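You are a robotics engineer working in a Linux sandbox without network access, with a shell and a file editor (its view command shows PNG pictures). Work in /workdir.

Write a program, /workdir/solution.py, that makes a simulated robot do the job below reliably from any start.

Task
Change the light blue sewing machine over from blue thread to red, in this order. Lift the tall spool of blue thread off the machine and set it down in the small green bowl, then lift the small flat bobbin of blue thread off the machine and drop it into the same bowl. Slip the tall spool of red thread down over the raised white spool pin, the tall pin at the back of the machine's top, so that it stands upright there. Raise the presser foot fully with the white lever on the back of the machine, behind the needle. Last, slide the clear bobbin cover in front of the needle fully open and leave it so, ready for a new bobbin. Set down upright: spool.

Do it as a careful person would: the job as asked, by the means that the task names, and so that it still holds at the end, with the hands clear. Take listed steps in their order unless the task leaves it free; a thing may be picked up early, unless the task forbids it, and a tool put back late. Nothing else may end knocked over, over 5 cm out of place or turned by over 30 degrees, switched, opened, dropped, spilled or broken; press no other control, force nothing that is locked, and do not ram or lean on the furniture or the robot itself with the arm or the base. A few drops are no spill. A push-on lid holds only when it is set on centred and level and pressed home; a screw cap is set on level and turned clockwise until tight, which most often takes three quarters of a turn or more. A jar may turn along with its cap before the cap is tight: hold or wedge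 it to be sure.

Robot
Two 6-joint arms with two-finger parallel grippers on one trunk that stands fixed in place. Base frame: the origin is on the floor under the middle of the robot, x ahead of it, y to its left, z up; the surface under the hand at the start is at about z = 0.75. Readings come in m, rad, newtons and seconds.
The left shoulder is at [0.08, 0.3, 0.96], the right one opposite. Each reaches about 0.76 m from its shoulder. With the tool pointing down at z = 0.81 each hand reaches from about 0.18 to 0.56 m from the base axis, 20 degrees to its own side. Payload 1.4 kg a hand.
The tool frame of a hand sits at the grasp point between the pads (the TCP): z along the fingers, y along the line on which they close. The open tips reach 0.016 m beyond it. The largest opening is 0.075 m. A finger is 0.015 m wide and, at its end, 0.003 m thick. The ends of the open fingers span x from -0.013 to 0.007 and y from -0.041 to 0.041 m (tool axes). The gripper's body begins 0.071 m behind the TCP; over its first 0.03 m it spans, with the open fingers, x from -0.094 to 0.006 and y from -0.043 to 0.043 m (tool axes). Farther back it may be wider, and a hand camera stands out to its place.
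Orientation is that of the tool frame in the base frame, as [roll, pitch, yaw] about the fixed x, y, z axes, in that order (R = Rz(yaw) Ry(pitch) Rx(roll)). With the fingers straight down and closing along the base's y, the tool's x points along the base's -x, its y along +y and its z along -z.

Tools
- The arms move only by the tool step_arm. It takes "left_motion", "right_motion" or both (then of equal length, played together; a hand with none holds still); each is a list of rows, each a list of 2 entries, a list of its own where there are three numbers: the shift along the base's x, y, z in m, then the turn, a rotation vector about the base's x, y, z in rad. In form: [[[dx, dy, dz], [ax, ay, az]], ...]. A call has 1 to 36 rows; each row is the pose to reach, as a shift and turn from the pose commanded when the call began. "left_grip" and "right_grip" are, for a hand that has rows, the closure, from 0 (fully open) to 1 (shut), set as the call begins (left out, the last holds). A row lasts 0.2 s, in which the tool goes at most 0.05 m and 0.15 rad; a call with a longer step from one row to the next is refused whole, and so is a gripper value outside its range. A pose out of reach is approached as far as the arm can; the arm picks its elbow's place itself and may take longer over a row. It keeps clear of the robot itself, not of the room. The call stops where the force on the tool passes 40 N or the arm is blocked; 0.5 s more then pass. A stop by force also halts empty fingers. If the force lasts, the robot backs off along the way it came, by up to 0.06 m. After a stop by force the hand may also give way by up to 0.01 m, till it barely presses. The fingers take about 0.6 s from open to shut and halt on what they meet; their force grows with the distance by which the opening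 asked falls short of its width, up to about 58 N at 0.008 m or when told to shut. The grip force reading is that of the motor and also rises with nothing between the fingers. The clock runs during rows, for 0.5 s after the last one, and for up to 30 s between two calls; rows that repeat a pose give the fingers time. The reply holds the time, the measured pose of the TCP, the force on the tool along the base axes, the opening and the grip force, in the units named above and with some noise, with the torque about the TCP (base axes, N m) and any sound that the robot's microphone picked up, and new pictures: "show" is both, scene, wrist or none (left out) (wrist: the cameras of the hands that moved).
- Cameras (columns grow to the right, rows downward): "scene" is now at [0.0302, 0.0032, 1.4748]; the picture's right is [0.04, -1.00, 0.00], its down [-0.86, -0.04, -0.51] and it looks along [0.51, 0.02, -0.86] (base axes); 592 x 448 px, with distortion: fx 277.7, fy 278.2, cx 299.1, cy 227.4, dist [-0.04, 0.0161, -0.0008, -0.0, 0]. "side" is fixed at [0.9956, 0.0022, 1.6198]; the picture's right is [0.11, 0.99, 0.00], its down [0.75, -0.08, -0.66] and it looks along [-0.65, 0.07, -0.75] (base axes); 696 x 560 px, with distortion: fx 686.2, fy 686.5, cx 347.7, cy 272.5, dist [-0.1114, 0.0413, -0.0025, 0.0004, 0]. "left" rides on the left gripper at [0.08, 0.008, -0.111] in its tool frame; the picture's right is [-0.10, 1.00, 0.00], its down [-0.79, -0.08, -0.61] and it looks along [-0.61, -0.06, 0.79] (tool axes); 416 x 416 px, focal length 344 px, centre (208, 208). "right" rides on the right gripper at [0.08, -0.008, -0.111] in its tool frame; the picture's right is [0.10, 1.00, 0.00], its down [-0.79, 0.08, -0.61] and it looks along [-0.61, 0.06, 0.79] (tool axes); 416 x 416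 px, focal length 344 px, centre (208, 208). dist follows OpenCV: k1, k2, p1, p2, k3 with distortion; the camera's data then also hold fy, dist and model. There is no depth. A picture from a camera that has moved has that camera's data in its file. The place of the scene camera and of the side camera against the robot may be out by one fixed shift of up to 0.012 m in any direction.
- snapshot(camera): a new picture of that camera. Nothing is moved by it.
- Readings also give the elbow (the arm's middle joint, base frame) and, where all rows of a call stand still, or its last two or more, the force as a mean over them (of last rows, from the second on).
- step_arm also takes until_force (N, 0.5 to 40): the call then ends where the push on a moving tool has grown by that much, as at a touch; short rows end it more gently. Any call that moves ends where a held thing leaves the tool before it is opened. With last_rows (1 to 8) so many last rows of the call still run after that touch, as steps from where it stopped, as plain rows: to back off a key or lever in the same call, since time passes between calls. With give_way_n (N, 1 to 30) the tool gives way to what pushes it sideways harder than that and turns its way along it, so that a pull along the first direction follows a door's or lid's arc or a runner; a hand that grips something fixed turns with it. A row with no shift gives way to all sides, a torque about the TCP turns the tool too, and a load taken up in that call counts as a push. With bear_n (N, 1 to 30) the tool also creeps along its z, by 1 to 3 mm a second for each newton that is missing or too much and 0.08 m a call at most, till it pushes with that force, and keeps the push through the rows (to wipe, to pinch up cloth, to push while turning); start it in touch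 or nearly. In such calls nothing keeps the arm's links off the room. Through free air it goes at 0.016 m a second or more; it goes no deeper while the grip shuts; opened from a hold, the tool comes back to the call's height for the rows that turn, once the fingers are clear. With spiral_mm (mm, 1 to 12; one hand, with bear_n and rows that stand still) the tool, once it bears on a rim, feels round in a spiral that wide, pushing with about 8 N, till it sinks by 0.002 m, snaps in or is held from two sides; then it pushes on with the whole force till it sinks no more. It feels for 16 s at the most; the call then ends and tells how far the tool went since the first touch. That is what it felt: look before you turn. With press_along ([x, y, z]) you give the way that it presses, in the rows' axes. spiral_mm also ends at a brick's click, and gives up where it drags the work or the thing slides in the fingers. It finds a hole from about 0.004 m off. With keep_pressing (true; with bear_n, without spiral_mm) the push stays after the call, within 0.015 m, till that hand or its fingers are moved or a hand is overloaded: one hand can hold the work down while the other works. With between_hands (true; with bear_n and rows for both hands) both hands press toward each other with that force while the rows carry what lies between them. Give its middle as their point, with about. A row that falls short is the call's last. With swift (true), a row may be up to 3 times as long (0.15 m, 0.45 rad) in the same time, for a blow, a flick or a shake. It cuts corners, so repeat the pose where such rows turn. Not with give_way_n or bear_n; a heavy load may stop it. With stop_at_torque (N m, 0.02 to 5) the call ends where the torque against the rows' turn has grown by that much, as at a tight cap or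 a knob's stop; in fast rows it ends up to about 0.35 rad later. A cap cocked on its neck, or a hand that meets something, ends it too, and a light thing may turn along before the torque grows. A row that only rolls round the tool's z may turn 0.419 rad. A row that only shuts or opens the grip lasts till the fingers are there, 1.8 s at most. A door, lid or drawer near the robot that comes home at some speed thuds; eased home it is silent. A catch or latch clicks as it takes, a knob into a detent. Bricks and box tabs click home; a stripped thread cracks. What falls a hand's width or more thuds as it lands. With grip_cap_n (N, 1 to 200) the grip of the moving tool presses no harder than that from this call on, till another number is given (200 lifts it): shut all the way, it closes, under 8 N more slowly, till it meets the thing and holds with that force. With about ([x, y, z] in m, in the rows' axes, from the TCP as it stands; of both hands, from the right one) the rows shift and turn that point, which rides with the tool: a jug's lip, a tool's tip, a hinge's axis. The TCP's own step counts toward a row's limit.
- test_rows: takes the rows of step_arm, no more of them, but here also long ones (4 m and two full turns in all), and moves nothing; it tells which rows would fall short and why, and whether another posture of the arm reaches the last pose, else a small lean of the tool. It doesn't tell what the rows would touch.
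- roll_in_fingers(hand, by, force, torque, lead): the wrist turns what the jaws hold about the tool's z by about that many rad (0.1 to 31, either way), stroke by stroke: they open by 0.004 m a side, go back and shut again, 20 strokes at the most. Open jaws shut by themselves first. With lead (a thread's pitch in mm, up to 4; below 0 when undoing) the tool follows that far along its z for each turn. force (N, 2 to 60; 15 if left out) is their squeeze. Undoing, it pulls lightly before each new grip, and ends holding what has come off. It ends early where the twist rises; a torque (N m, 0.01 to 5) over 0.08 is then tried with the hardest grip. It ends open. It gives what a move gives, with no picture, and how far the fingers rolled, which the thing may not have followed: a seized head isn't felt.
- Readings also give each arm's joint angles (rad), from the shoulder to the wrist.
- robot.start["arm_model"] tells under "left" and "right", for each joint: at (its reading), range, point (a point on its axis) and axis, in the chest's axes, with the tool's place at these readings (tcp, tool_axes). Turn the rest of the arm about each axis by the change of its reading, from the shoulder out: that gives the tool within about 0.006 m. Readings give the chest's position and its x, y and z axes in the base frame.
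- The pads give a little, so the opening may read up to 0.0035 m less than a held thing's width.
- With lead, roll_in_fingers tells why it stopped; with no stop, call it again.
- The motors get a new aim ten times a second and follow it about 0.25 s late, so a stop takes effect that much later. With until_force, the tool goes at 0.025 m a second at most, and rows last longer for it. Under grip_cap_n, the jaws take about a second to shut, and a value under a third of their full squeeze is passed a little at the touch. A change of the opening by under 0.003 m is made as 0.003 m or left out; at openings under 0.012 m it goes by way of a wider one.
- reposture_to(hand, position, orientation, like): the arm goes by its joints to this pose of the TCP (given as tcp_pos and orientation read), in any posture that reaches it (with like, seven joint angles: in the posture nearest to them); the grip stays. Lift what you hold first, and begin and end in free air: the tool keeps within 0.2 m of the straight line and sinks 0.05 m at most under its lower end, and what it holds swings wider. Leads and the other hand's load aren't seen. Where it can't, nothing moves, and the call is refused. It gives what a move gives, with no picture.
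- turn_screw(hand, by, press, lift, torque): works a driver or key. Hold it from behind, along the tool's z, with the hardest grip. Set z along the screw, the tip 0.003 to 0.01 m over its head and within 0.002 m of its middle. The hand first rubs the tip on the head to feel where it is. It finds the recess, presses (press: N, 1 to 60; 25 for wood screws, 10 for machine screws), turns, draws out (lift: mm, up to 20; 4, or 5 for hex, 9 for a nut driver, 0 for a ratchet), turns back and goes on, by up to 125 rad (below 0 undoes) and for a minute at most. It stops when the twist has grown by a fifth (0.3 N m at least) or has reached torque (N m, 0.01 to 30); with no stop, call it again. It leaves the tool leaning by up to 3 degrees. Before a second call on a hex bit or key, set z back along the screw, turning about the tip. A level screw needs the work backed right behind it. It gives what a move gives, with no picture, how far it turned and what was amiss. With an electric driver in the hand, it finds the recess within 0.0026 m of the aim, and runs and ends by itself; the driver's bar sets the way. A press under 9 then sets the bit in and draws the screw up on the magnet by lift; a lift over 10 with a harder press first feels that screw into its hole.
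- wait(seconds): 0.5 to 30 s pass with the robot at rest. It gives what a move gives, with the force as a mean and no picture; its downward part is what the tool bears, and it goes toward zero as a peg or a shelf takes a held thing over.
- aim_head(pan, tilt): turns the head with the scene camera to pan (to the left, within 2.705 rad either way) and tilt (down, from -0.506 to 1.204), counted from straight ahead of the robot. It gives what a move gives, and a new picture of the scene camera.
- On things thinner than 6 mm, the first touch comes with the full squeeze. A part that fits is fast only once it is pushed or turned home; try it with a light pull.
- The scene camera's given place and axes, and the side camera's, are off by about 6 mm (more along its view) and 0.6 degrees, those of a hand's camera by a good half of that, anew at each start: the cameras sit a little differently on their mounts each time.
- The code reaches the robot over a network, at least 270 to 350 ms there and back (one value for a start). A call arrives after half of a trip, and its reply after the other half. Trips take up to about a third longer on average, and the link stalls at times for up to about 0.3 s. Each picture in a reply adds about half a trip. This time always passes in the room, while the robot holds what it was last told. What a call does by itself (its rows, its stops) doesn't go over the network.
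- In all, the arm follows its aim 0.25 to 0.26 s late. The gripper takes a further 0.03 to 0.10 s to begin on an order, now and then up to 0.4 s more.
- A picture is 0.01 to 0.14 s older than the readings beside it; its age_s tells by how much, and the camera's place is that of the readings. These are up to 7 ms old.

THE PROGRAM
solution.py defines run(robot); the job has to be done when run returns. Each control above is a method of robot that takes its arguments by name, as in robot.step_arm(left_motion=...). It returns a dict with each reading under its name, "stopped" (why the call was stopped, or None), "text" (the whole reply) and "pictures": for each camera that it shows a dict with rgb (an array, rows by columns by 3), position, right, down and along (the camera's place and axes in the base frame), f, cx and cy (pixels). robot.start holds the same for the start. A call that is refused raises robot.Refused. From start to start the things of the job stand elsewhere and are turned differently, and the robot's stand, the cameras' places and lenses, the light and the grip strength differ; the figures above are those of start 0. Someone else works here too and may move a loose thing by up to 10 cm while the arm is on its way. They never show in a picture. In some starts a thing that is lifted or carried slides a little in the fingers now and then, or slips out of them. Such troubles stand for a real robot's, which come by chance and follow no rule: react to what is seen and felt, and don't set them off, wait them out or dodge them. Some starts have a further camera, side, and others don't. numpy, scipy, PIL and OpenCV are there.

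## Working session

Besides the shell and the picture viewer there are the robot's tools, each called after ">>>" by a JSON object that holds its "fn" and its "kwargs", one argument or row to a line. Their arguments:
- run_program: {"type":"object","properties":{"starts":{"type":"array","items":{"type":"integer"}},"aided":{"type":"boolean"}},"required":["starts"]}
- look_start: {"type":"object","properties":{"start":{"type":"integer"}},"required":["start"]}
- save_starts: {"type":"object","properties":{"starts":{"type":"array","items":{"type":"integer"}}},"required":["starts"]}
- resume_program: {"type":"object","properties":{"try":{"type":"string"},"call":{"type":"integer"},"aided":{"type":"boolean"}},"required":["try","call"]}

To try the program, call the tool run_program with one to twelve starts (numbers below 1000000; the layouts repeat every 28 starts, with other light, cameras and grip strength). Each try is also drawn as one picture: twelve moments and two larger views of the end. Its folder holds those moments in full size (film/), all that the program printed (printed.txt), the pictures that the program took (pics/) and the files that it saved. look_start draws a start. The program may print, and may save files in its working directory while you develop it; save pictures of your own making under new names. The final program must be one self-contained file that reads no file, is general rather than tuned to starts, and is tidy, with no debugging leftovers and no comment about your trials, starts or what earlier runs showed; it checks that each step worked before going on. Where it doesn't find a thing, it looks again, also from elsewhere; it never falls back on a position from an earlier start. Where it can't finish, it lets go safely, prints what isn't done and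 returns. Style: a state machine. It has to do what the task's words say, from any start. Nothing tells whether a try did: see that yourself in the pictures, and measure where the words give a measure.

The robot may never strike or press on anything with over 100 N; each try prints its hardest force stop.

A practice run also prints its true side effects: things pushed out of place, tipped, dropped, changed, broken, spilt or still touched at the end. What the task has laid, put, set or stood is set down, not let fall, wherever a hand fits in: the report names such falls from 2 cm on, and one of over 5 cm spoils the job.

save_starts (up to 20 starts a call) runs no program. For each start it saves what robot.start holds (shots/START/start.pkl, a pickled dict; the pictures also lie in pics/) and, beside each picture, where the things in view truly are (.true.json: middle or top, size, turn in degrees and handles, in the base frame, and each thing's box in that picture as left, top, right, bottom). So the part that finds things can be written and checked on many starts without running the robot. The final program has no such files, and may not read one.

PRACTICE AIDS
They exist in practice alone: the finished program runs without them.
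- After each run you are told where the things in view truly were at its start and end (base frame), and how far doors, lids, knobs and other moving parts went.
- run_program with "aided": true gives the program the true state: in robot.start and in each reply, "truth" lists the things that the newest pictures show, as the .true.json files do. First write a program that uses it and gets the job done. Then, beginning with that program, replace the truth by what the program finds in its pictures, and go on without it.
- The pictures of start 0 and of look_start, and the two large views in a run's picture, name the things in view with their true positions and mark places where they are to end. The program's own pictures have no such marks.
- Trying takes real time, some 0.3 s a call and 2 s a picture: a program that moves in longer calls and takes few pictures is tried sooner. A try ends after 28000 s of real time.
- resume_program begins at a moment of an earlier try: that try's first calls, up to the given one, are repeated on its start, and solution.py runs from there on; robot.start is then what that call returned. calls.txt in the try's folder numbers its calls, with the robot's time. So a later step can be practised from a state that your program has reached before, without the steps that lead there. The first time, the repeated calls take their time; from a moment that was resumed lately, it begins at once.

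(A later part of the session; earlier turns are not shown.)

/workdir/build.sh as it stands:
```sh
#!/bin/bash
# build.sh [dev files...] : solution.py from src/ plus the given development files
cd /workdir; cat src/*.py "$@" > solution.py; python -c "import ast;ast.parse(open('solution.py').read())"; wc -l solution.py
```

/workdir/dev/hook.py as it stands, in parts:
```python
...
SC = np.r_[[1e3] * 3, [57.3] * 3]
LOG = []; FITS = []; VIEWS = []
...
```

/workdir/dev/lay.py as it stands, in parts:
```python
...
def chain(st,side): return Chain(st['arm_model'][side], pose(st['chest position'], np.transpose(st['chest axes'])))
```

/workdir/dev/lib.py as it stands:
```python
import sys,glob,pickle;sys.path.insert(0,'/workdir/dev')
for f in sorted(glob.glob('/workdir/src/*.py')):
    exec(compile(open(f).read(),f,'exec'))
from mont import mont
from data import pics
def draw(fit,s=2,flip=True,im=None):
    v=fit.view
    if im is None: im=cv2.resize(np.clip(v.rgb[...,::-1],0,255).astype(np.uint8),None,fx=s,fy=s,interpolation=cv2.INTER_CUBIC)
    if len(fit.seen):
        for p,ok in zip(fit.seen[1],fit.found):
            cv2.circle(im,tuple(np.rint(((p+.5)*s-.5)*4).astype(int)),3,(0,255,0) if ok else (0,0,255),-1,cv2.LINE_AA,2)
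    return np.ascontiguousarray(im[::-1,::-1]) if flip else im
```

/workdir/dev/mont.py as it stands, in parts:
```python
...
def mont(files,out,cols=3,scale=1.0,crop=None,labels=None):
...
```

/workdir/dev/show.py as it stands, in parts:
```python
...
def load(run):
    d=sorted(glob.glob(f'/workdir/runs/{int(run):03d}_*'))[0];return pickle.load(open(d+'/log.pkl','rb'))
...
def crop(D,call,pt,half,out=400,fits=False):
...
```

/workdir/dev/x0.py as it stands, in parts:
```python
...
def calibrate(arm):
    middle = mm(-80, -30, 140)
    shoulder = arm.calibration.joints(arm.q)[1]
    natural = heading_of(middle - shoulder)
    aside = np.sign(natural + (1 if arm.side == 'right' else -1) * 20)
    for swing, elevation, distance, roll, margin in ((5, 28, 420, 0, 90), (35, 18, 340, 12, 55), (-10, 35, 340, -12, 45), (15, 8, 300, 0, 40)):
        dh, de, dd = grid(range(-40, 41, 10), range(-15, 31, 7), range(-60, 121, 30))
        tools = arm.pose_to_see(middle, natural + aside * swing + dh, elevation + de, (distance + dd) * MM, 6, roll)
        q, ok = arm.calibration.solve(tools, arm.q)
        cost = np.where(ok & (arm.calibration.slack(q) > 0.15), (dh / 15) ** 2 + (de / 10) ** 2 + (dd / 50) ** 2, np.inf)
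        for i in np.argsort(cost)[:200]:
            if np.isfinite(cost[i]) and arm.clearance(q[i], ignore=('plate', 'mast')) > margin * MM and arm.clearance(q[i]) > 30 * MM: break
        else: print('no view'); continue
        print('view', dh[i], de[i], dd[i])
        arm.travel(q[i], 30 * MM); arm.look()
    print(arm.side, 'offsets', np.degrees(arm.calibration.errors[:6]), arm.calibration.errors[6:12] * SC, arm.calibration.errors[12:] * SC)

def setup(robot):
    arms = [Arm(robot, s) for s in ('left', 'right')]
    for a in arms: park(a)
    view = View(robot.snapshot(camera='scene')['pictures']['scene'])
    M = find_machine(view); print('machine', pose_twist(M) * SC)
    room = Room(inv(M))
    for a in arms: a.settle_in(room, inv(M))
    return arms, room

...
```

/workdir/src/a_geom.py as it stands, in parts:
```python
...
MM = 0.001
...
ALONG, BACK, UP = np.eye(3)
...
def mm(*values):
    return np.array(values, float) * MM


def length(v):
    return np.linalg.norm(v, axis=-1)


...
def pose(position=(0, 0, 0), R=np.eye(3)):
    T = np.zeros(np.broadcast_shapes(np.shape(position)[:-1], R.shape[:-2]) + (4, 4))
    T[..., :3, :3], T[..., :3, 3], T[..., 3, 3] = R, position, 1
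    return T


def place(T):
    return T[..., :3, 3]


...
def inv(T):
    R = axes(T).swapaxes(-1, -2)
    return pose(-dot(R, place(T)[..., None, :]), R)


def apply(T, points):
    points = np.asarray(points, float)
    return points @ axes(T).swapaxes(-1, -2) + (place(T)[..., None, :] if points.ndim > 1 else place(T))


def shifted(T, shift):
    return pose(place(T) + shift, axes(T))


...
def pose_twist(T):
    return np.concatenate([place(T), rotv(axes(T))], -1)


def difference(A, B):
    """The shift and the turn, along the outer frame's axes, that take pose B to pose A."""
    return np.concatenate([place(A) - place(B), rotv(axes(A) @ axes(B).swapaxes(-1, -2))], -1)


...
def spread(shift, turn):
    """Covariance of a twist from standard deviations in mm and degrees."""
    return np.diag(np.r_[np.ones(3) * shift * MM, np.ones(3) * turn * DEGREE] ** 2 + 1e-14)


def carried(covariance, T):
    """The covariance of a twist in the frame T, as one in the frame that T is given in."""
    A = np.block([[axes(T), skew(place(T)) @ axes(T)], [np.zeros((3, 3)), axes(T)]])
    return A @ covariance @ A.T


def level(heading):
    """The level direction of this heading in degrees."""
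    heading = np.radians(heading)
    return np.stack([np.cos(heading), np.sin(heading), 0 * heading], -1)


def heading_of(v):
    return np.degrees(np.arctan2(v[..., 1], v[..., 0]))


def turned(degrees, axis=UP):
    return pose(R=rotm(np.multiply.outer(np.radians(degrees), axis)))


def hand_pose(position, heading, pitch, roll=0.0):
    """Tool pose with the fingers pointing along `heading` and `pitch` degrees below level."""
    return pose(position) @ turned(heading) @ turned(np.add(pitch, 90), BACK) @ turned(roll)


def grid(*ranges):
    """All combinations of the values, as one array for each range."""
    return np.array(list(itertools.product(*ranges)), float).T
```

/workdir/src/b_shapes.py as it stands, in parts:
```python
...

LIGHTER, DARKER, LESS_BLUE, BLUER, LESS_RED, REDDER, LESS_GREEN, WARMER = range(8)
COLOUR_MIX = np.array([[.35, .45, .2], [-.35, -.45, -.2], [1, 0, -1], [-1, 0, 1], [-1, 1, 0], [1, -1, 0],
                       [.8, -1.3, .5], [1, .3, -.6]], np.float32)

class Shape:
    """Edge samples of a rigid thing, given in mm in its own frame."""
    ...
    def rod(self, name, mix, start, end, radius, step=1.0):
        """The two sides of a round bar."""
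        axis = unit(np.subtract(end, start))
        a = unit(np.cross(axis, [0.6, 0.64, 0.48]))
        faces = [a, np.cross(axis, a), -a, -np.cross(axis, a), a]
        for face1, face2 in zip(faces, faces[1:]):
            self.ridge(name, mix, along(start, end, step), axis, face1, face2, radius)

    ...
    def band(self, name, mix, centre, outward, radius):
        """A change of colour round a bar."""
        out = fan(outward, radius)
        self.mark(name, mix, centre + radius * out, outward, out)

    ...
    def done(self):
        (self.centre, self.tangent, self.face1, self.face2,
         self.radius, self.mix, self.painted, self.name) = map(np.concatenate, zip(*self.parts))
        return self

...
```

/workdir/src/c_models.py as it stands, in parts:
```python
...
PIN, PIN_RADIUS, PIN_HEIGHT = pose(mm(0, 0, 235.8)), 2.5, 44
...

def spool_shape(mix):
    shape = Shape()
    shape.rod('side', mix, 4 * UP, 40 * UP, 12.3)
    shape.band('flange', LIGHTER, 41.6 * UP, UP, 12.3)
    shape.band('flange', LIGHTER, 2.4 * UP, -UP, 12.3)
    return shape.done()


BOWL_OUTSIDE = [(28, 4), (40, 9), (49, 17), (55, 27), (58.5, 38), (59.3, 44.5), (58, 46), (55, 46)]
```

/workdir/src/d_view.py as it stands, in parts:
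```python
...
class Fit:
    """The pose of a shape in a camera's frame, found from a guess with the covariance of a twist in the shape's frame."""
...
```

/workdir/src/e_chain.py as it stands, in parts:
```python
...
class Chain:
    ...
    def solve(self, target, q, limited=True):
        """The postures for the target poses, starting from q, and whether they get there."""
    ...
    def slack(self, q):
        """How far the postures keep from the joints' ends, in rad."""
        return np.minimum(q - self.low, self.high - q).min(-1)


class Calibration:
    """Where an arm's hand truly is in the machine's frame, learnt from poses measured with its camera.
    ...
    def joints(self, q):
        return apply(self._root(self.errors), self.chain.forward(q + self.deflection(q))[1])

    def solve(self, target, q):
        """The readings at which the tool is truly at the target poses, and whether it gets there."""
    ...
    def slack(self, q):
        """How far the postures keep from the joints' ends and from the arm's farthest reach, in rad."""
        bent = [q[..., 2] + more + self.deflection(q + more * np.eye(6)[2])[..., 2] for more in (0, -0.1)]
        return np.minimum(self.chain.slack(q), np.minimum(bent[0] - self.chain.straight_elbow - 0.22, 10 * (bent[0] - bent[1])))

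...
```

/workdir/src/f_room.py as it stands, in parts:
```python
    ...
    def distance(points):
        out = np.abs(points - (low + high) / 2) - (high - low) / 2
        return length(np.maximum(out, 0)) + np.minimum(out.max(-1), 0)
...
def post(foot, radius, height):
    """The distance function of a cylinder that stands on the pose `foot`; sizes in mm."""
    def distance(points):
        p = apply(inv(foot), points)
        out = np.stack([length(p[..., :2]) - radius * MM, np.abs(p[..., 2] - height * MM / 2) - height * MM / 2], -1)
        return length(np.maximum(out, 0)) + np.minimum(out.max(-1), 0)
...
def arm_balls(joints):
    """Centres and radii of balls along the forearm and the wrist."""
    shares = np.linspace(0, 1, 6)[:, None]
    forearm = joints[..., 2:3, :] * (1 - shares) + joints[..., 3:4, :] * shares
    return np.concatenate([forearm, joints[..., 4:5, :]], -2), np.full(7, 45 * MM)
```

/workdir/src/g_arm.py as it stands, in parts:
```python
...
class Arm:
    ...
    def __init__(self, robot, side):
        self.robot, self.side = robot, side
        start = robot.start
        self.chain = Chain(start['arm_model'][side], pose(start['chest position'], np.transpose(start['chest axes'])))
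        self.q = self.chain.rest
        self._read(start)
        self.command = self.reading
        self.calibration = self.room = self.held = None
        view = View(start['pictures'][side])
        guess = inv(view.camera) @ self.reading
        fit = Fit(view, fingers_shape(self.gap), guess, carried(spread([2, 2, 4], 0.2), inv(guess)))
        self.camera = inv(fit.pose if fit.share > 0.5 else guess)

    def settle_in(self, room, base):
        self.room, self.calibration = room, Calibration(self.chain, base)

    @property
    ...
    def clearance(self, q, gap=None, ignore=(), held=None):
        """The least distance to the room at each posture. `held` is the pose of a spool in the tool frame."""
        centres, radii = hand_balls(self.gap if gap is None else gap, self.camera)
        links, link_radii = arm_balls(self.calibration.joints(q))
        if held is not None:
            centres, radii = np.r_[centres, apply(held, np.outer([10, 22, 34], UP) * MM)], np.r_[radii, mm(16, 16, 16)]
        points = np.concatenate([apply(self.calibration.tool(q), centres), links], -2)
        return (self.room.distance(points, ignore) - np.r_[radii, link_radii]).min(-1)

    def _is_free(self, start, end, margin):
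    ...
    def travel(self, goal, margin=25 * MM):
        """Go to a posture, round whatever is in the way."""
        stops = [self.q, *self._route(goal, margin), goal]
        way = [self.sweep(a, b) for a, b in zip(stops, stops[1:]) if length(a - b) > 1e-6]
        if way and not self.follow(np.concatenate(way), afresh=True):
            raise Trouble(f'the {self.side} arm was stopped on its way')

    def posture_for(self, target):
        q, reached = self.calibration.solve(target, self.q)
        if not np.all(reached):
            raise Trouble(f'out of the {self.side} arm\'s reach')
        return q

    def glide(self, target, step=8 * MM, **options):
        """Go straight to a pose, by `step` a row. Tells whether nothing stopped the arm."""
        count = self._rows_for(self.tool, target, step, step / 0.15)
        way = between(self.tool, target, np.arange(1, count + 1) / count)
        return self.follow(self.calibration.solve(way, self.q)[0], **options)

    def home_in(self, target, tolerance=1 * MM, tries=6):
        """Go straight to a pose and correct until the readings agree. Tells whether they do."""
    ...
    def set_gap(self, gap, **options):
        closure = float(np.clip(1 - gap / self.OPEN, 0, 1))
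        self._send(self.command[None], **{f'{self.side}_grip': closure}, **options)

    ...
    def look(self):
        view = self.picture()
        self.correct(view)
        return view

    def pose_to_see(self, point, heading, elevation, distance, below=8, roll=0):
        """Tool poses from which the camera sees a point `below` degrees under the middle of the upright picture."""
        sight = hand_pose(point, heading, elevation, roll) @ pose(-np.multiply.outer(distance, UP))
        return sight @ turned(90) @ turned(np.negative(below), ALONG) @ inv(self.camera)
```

View /tmp/m.png

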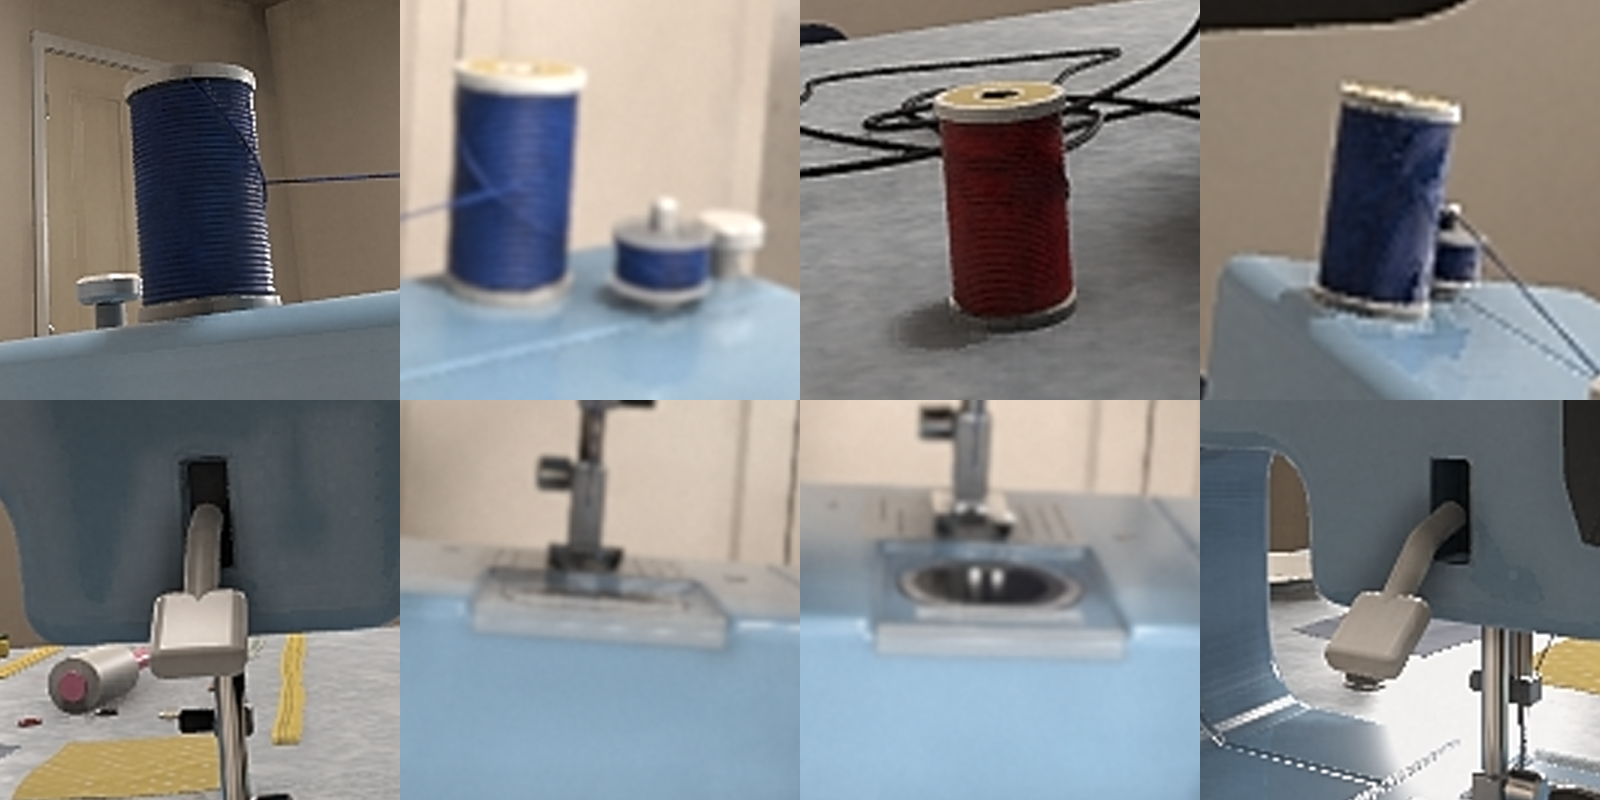

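```bash
cd /workdir; python - <<'EOF'
p='src/b_shapes.py';s=open(p).read()
s=s.replace('''LIGHTER, DARKER, LESS_BLUE, BLUER, LESS_RED, REDDER, LESS_GREEN, WARMER = range(8)
COLOUR_MIX = np.array([[.35, .45, .2], [-.35, -.45, -.2], [1, 0, -1], [-1, 0, 1], [-1, 1, 0], [1, -1, 0],
                       [.8, -1.3, .5], [1, .3, -.6]], np.float32)''','''LIGHTER, DARKER, LESS_BLUE, BLUER, LESS_RED, LESS_NAVY, LESS_GREEN, WARMER = range(8)
COLOUR_MIX = np.array([[.35, .45, .2], [-.35, -.45, -.2], [1, 0, -1], [-1, 0, 1], [-.8, 1, 0], [.4, .6, -.8],
                       [.8, -1.3, .5], [1, .3, -.6]], np.float32)''')
open(p,'w').write(s)
p='src/c_models.py';s=open(p).read()
a=s.index('def spool_shape');b=s.index('BOWL_OUTSIDE = ')
s=s[:a]+'''def reel_shape(mix, radius, low, high):
    """Thread wound between two flanges."""
    shape = Shape()
    shape.rod('side', mix, (low + 1) * UP, (high - 1) * UP, radius)
    shape.band('flange', mix, high * UP, UP, radius)
    shape.band('flange', mix, low * UP, -UP, radius)
    return shape.done()


SPOOL = {'blue': reel_shape(LESS_NAVY, 12.3, 2.4, 41.6), 'red': reel_shape(LESS_RED, 12.3, 2.4, 41.6)}


'''+s[b:]
open(p,'w').write(s)
p='src/g_arm.py';s=open(p).read()
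s=s.replace('''        self.calibration = self.room = self.held = None
''','''        self.calibration = self.room = self.other = self.held = None
''')
s=s.replace('''    def settle_in(self, room, base):
        self.room, self.calibration = room, Calibration(self.chain, base)
''','''    def settle_in(self, room, base, other):
        self.room, self.calibration, self.other = room, Calibration(self.chain, base), other
''')
s=s.replace('''        return (self.room.distance(points, ignore) - np.r_[radii, link_radii]).min(-1)
''','''        radii = np.r_[radii, link_radii]
        clear = (self.room.distance(points, ignore) - radii).min(-1)
        if 'other arm' not in ignore:
            others, other_radii = self.other.balls()
            apart = length(points[..., ::3, None, :] - others) - other_radii - radii[::3, None]
            clear = np.minimum(clear, apart.min((-1, -2)))
        return clear

    def balls(self):
        """Centres and radii of a few balls that hold the forearm and the hand with room to spare."""
        links, radii = arm_balls(self.calibration.joints(self.q))
        hand = apply(self.tool, [mm(0, 0, -15), mm(-40, 0, -85), mm(-40, 0, -150), place(self.camera)])
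        return np.r_[links, hand], np.r_[radii + 25 * MM, mm(65, 85, 65, 50)]

    def rate(self, tools, gap, ignore=(), margin=3 * MM):
        """The cost of working through each row of tool poses; infinite where the arm cannot reach or does not fit."""
        q, reached = self.calibration.solve(tools, self.chain.rest)
        reached = reached.all(-1)
        cost = np.full(reached.shape, np.inf)
        if reached.any():
            q = q[reached]
            clear = np.concatenate([self.clearance(some, gap, (*ignore, 'other arm')).min(-1)
                                    for some in np.array_split(q, len(q) // 200 + 1)])
            tight = 0.1 / (self.calibration.slack(q).min(-1) + 0.03) + 2 * margin / np.maximum(clear, margin)
            cost[reached] = np.where(clear > margin, tight, np.inf)
        return cost

    def bearing(self, point):
        """The heading from the shoulder to a point."""
        return heading_of(point - self.calibration.joints(self.q)[0])
''')
open(p,'w').write(s)
p='dev/x0.py';s=open(p).read()
s=s.replace("for a in arms: a.settle_in(room, inv(M))","for a, b in (arms, arms[::-1]): a.settle_in(room, inv(M), b)")
s=s.replace("print('view', dh[i], de[i], dd[i])\n        ","")
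open(p,'w').write(s)
EOF
cat > dev/x3.py <<'EOF'
def grip_pose(foot, heading, pitch, short, height):
    return hand_pose(foot + np.multiply.outer(height, UP) - np.asarray(short)[..., None] * level(heading), heading, pitch)

def view_of(arm, point, heading, elevation, distance, margin=30):
    dh, de, dd = grid(range(-50, 51, 10), range(-21, 31, 7), range(-30, 201, 30))
    tools = arm.pose_to_see(point, heading + dh, elevation + de, (distance + dd) * MM, 10)
    cost = arm.rate(tools[:, None], 75 * MM, margin=margin * MM) + (dh / 15) ** 2 + (de / 10) ** 2 + (dd / 50) ** 2
    for i in np.argsort(cost):
        q = arm.posture_for(tools[i])
        if arm.clearance(q) > margin * MM: break
    print('view', dh[i], de[i], dd[i])
    arm.travel(q)

def held_fit(arm, view, colour, held):
    cov = carried(spread([3, 0.5, 4], [1, 6, 0.1]), pose(mm(0, 0, 32)))
    f = Fit(view, SPOOL[colour], inv(arm.camera) @ held, cov)
    print('   held', f.count, round(f.share, 2), pose_twist(inv(held) @ arm.camera @ f.pose) * SC)
    return arm.camera @ f.pose

def spool_fit(view, colour, foot, tag=''):
    f = Fit(view, SPOOL[colour], inv(view.camera) @ foot, spread(3, [2, 2, .1]))
    print('   spool', tag, f.count, round(f.share, 2), pose_twist(view.camera @ f.pose) * SC)
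    return view.camera @ f.pose

def run(robot):
    (L, R), room = setup(robot)
    room.solids['spool'] = post(PIN, 13, 44)
    calibrate(R); Rq = R.q
    calibrate(L)
    view_of(R, mm(0, 0, 275), 65, 5, 200); spool_fit(R.look(), 'blue', PIN)
    h, p, d = grid(range(-70, 0, 5), range(0, 45, 3), (0, 4, 8))
    G = grip_pose(place(PIN), h, p, d * MM, 33 * MM + 0 * h)
    keys = np.stack([shifted(G, -45 * MM * level(h) + 8 * MM * UP), G, shifted(G, 58 * MM * UP)], 1)
    cost = L.rate(keys, 55 * MM, ignore=('spool',)) + d / 10 + np.abs(p - 25) / 30
    i = cost.argmin(); print('grip', h[i], p[i], d[i], cost[i])
    pre, g, up = keys[i]
    L.travel(L.posture_for(pre), 15 * MM); L.home_in(pre, 2 * MM)
    spool_fit(L.look(), 'blue', PIN)
    del room.solids['spool']
    L.set_gap(55 * MM)
    print('home', L.home_in(g), difference(L.tool, g) * SC, len(LOG))
    spool_fit(L.look(), 'blue', PIN)
    L.set_gap(0, grip_cap_n=20); print('gap', L.gap / MM, L.squeeze, difference(L.tool, g) * SC)
    held = inv(L.tool) @ PIN @ turned(h[i])
    held = held_fit(L, L.look(), 'blue', held)
    L.glide(up, 4 * MM); print('gap', L.gap / MM, L.squeeze, difference(L.tool, up) * SC)
    held = held_fit(L, L.look(), 'blue', held); print('   believed', pose_twist(L.tool @ held) * SC)
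    spool_fit(R.look(), 'blue', L.tool @ held)
    L.glide(shifted(up, -45 * MM * level(h[i]) + 0 * UP)); held = held_fit(L, L.look(), 'blue', held)
    for hh, e, dist in ((60, 0, 150), (40, 20, 160), (80, 10, 150), (20, 30, 170)):
        view_of(R, mm(10, -10, 260), hh, e, dist, 15); R.look()
    robot.snapshot(camera='scene')
EOF
./build.sh dev/x0.py dev/x3.py dev/hook.py
```

```text
1201 solution.py
```

>>> {"fn": "run_program", "kwargs": {
  "starts": [38],
  "aided": true
}}

```text
start 38: the program ran to its end; ended at 95 s after 44 calls; force stops 0; side effects: spool blue is still touched; picture: runs/011_start38/film.png
truly, at the start (base frame, m): thread spool middle [0.65, -0.033, 1.008], turned 0.0 degrees; small bowl middle [0.335, -0.189, 0.773], turned -94.0 degrees; wound bobbin middle [0.67, -0.056, 0.996], turned 0.0 degrees; thread spool middle [0.713, 0.114, 0.772], turned -57.0 degrees; spool pin seat top [0.65, -0.033, 0.986], turned 0.0 degrees; presser foot lever middle [0.501, 0.009, 0.885], turned to -0.0 degrees (shut 0.0, open 55.0); empty bobbin middle [0.545, -0.35, 0.756], turned 0.0 degrees; wound bobbin middle [0.535, -0.23, 0.756], turned 0.0 degrees; stitch dial middle [0.574, -0.12, 0.947], turned to 40.0 degrees (shut 0.0, open 280.0); presser foot middle [0.5, -0.038, 0.843], slid to -0.0 (shut 0.0, open 0.008); dotted cotton patch middle [0.602, -0.486, 0.751], its own corners [[0.539, -0.574, 0.751], [0.667, -0.568, 0.751], [0.662, -0.401, 0.751], [0.535, -0.408, 0.752]], 100% lying open; sewing machine middle [0.573, -0.063, 0.875], turned 0.0 degrees; reverse lever middle [0.655, -0.113, 0.851], slid to -0.0 (shut 0.0, open 0.012); accessory drawer middle [0.615, -0.085, 0.767], slid to 0.0 (shut 0.0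, open 0.06); thread spool middle [0.725, -0.34, 0.772], turned 0.0 degrees; power switch middle [0.713, -0.091, 0.853], slid to -0.0 (shut 0.0, open 0.01)
truly, at the end (base frame, m): thread spool middle [0.614, -0.003, 1.061], turned -1.0 degrees; small bowl middle [0.335, -0.189, 0.773], turned -94.0 degrees; wound bobbin middle [0.67, -0.056, 0.996], turned 0.0 degrees; thread spool middle [0.713, 0.114, 0.772], turned -57.0 degrees; spool pin seat top [0.65, -0.033, 0.986], turned 0.0 degrees; presser foot lever middle [0.501, 0.009, 0.885], turned to -0.0 degrees (shut 0.0, open 55.0); spool pin middle [0.65, -0.033, 1.01], slid to 0.032 (shut 0.0, open 0.032); winder spindle middle [0.67, -0.056, 0.995], turned to -0.0 degrees (shut 0.0, open 360.0); stitch dial middle [0.574, -0.12, 0.947], turned to 40.0 degrees (shut 0.0, open 280.0); handwheel middle [0.72, -0.063, 0.94], turned to -0.0 degrees (shut 0.0, open 360.0); sewing machine middle [0.573, -0.063, 0.875], turned 0.0 degrees; presser foot middle [0.5, -0.038, 0.843], slid to -0.0 (shut 0.0, open 0.008); reverse lever middle [0.655, -0.113, 0.851], slid to -0.0 (shut 0.0, open 0.012); power switch middle [0.713, -0.091, 0.853], slid to -0.0 (shut 0.0, open 0.01); power plug middle [0.72, -0.043, 0.802], turned 90.0 degrees; pedal plug middle [0.718, -0.085, 0.809], turned 90.0 degrees
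truly, parts that move: presser foot lever turns from 0 (shut) to 55 (open) degrees: -0 at the start, -0 to -0 on the way, -0 at the end; stitch dial turns from 0 (shut) to 280 (open) degrees: 40 at the start, 40 to 40 on the way, 40 at the end; presser foot slides from 0 (shut) to 8 (open) mm: -0 at the start, -0 to -0 on the way, -0 at the end; reverse lever slides from 0 (shut) to 12 (open) mm: -0 at the start, -0 to -0 on the way, -0 at the end; accessory drawer slides from 0 (shut) to 60 (open) mm: 0 at the start, 0 to 0 on the way, 0 at the end; power switch slides from 0 (shut) to 10 (open) mm: -0 at the start, -0 to -0 on the way, -0 at the end; handwheel turns from 0 (shut) to 360 (open) degrees: -0 at the start, -0 to -0 on the way, -0 at the end; bobbin cover slides from 0 (shut) to 34 (open) mm: 0 at the start, 0 to 0 on the way, 0 at the end
 -0.   0.2] at [-269.2  -77.4  280.7] h4 p65
  #11 right fit 327 0.90 ok moved [ 1.1  0.1 -0.1 -0.   0.2  0.2] at [-229.1 -158.9  173.8] h41 p39
right offsets [ 0.2  0.1 -0.2 -0.5 -0.9  2.4] [-3.3  1.8  0.2 -0.4  0.1  0.2] [ 0.2  0.5 -0.2  0.  -0.   0. ]
  #13 left fit 295 0.94 ok moved [ -1.7  20.1 -16.8   3.    8.3   2. ] at [-265.1  156.3  261.9] h-47 p66
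  #15 left fit 356 0.86 ok moved [-0.1  3.   1.4 -0.1 -0.3 -0.1] at [-146.5  160.7  202.3] h-64 p49
  #17 left fit 204 0.76 ok moved [ 0.8  0.2 -1.1  0.2  0.2 -0. ] at [-248.3   58.9  272.1] h-42 p66
  #19 left fit 356 0.83 ok moved [ 0.4  0.8  0.1  0.2 -0.1  0.1] at [-181.3  100.5  166.8] h-52 p39
left offsets [-0.5  0.3  0.3  8.1 -1.2  1. ] [-3.4 10.4  2.5  0.5 -0.1  1. ] [-0.3  0.1 -0.5 -0.1 -0.  -0. ]
view -10.0 0.0 30.0
  #21 right fit 113 0.80 ok moved [-0.3  0.5  0.5  0.1  0.2 -0. ] at [-57.5 -79.8 302.6] h56 p33
   spool  66 1.0 [  3.2   5.5 235.    0.2  -0.5   0. ]
grip -40.0 15.0 0.0 0.8677323408727091
  #24 left fit 77 0.96 ok moved [-0.4 -0.7  0.  -0.1  0.1 -0.1] at [-35.2  27.4 275.9] h-40 p15
   spool  76 0.85 [  1.7  -2.3 236.6  -0.2   0.8  -0. ]
home True [-0.4 -0.2  0.2  0.   0.2  0.2] 28
  #28 left fit 58 0.91 ok moved [ 0.2  0.5  0.3  0.1  0.  -0. ] at [ -0.3   0.1 269.5] h-40 p15
   spool  89 0.8 [  2.9  -3.1 237.6  -2.   -2.1   0. ]
gap 25.2 16.4 [-0.3 -0.2  0.3  0.2  0.4  0. ]
  #30 left fit 54 0.89 ok moved [ 0.  -0.2 -0.1 -0.   0.   0. ] at [ -0.3  -0.4 269. ] h-40 p15
   held 67 0.96 [ 5.1 -1.   2.7 -1.  -3.7  0. ]
gap 25.2 15.7 [-1.2 -0.6  4.4 -0.5 -0.5  0.1]
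  #32 left fit 0 0.00 BAD moved [0. 0. 0. 0. 0. 0.] at [ -1.2  -0.6 331.3] h-40 p14
   held 63 0.94 [ 0.8 -0.   0.2 -0.  -1.2 -0. ]
   believed [  3.5  -5.3 301.1  -3.   -5.5 -39.9]
  #33 right fit 124 0.89 ok moved [ 0.   0.1  0.  -0.   0.   0. ] at [-57.4 -78.7 302.8] h56 p33
   spool  23 0.35 [ -1.   -2.7 298.2  -2.   -2.7 -40. ]
  #35 left fit 22 0.92 BAD moved [0. 0. 0. 0. 0. 0.] at [-35.   29.4 322.3] h-40 p16
   held 64 0.96 [-0.1 -0.  -0.  -0.   0.2  0. ]
view 0.0 0.0 60.0
  #37 right fit 163 0.87 ok moved [ 0.4 -0.2 -0.2 -0.1  0.1 -0. ] at [-29.7 -80.7 278.3] h60 p28
view 0.0 -7.0 90.0
  #39 right fit 206 0.95 ok moved [-0.1 -0.7 -0.5  0.   0.1 -0. ] at [-77.3 -82.9 301.2] h41 p41
view -20.0 -7.0 60.0
  #41 right fit 135 0.88 ok moved [ 0.   0.3  0.  -0.   0.   0. ] at [-30.5 -77.7 283.7] h61 p31
view 10.0 -14.0 90.0
  #43 right fit 137 0.99 ok moved [-0.2  0.5 -0.2  0.   0.   0.1] at [-95.9 -69.  309.7] h31 p44
```

```bash
cd /workdir; cat runs/011_start38/printed.txt | head -40; cd dev; python show.py 11 20: 0.8
```

```text
machine [646.3 -26.9 752.7   0.   -0.1   0.7]
  #5 right fit 314 0.88 ok moved [-5.3  2.8  3.8  1.6  0.4 -1.3] at [-304.1 -157.1  281.3] h33 p58
  #7 right fit 410 0.92 ok moved [-0.1  0.7  0.2 -0.2  0.3 -0.2] at [-175.5 -204.8  208.4] h70 p48
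  #9 right fit 198 0.84 ok moved [-0.7  1.5 -0.9  0.1 -0.   0.2] at [-269.2  -77.4  280.7] h4 p65
  #11 right fit 327 0.90 ok moved [ 1.1  0.1 -0.1 -0.   0.2  0.2] at [-229.1 -158.9  173.8] h41 p39
right offsets [ 0.2  0.1 -0.2 -0.5 -0.9  2.4] [-3.3  1.8  0.2 -0.4  0.1  0.2] [ 0.2  0.5 -0.2  0.  -0.   0. ]
  #13 left fit 295 0.94 ok moved [ -1.7  20.1 -16.8   3.    8.3   2. ] at [-265.1  156.3  261.9] h-47 p66
  #15 left fit 356 0.86 ok moved [-0.1  3.   1.4 -0.1 -0.3 -0.1] at [-146.5  160.7  202.3] h-64 p49
  #17 left fit 204 0.76 ok moved [ 0.8  0.2 -1.1  0.2  0.2 -0. ] at [-248.3   58.9  272.1] h-42 p66
  #19 left fit 356 0.83 ok moved [ 0.4  0.8  0.1  0.2 -0.1  0.1] at [-181.3  100.5  166.8] h-52 p39
left offsets [-0.5  0.3  0.3  8.1 -1.2  1. ] [-3.4 10.4  2.5  0.5 -0.1  1. ] [-0.3  0.1 -0.5 -0.1 -0.  -0. ]
view -10.0 0.0 30.0
  #21 right fit 113 0.80 ok moved [-0.3  0.5  0.5  0.1  0.2 -0. ] at [-57.5 -79.8 302.6] h56 p33
   spool  66 1.0 [  3.2   5.5 235.    0.2  -0.5   0. ]
grip -40.0 15.0 0.0 0.8677323408727091
  #24 left fit 77 0.96 ok moved [-0.4 -0.7  0.  -0.1  0.1 -0.1] at [-35.2  27.4 275.9] h-40 p15
   spool  76 0.85 [  1.7  -2.3 236.6  -0.2   0.8  -0. ]
home True [-0.4 -0.2  0.2  0.   0.2  0.2] 28
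  #28 left fit 58 0.91 ok moved [ 0.2  0.5  0.3  0.1  0.  -0. ] at [ -0.3   0.1 269.5] h-40 p15
   spool  89 0.8 [  2.9  -3.1 237.6  -2.   -2.1   0. ]
gap 25.2 16.4 [-0.3 -0.2  0.3  0.2  0.4  0. ]
  #30 left fit 54 0.89 ok moved [ 0.  -0.2 -0.1 -0.   0.   0. ] at [ -0.3  -0.4 269. ] h-40 p15
   held 67 0.96 [ 5.1 -1.   2.7 -1.  -3.7  0. ]
gap 25.2 15.7 [-1.2 -0.6  4.4 -0.5 -0.5  0.1]
  #32 left fit 0 0.00 BAD moved [0. 0. 0. 0. 0. 0.] at [ -1.2  -0.6 331.3] h-40 p14
   held 63 0.94 [ 0.8 -0.   0.2 -0.  -1.2 -0. ]
   believed [  3.5  -5.3 301.1  -3.   -5.5 -39.9]
  #33 right fit 124 0.89 ok moved [ 0.   0.1  0.  -0.   0.   0. ] at [-57.4 -78.7 302.8] h56 p33
   spool  23 0.35 [ -1.   -2.7 298.2  -2.   -2.7 -40. ]
  #35 left fit 22 0.92 BAD moved [0. 0. 0. 0. 0. 0.] at [-35.   29.4 322.3] h-40 p16
   held 64 0.96 [-0.1 -0.  -0.  -0.   0.2  0. ]
view 0.0 0.0 60.0
  #37 right fit 163 0.87 ok moved [ 0.4 -0.2 -0.2 -0.1  0.1 -0. ] at [-29.7 -80.7 278.3] h60 p28
view 0.0 -7.0 90.0
  #39 right fit 206 0.95 ok moved [-0.1 -0.7 -0.5  0.   0.1 -0. ] at [-77.3 -82.9 301.2] h41 p41
view -20.0 -7.0 60.0
  #41 right fit 135 0.88 ok moved [ 0.   0.3  0.  -0.   0.   0. ] at [-30.5 -77.7 283.7] h61 p31
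view 10.0 -14.0 90.0
  #43 right fit 137 0.99 ok moved [-0.2  0.5 -0.2  0.   0.   0.1] at [-95.9 -69.  309.7] h31 p44
[21, 24, 28, 30, 32, 33, 35, 37, 39, 41, 43, 44]
```

View /tmp/m.png

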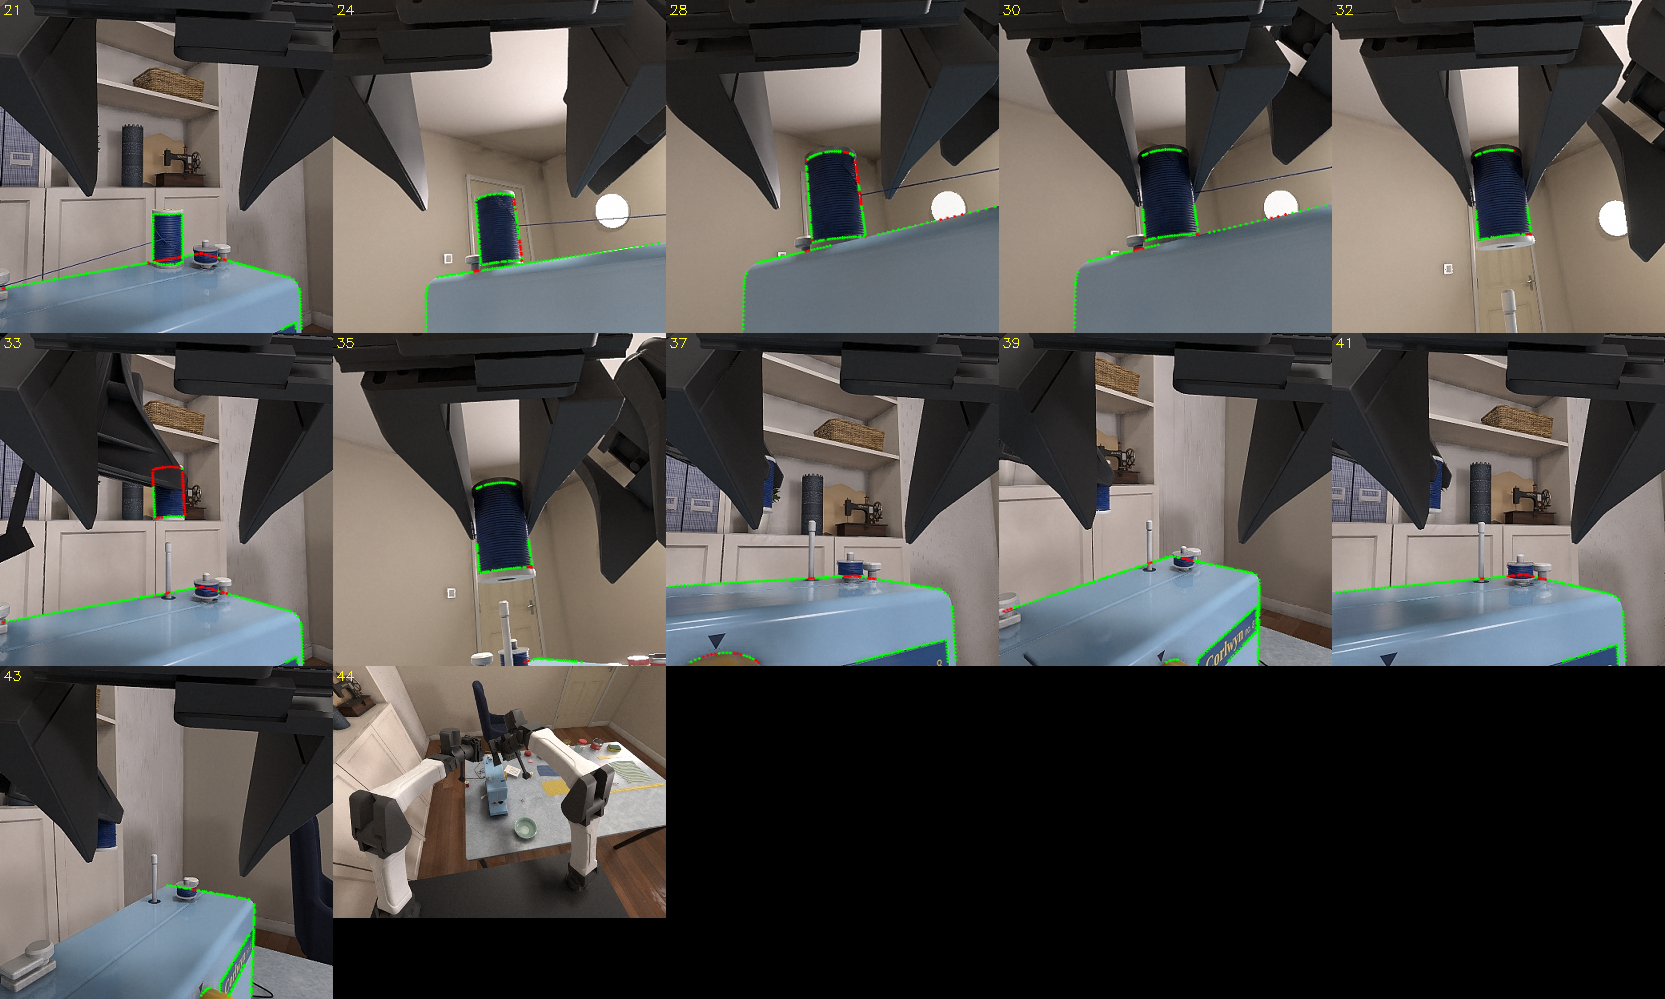

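```bash
cd /workdir/dev; cat > /tmp/t.py <<'EOF'
from show import *
D=load(11)
ims=[crop(D,32,mm(0,0,290),22),crop(D,35,mm(0,0,268),25),crop(D,37,mm(0,0,258),28),crop(D,37,mm(28,-22,246),22),crop(D,39,mm(22,-22,246),22),crop(D,21,mm(0,0,258),28,fits=True),crop(D,28,mm(0,0,258),28,fits=True),crop(D,33,mm(0,0,300),28,fits=True)]
mont(ims,'/tmp/m.png',4)
EOF
python < /tmp/t.py
```

```text
(no output)
```

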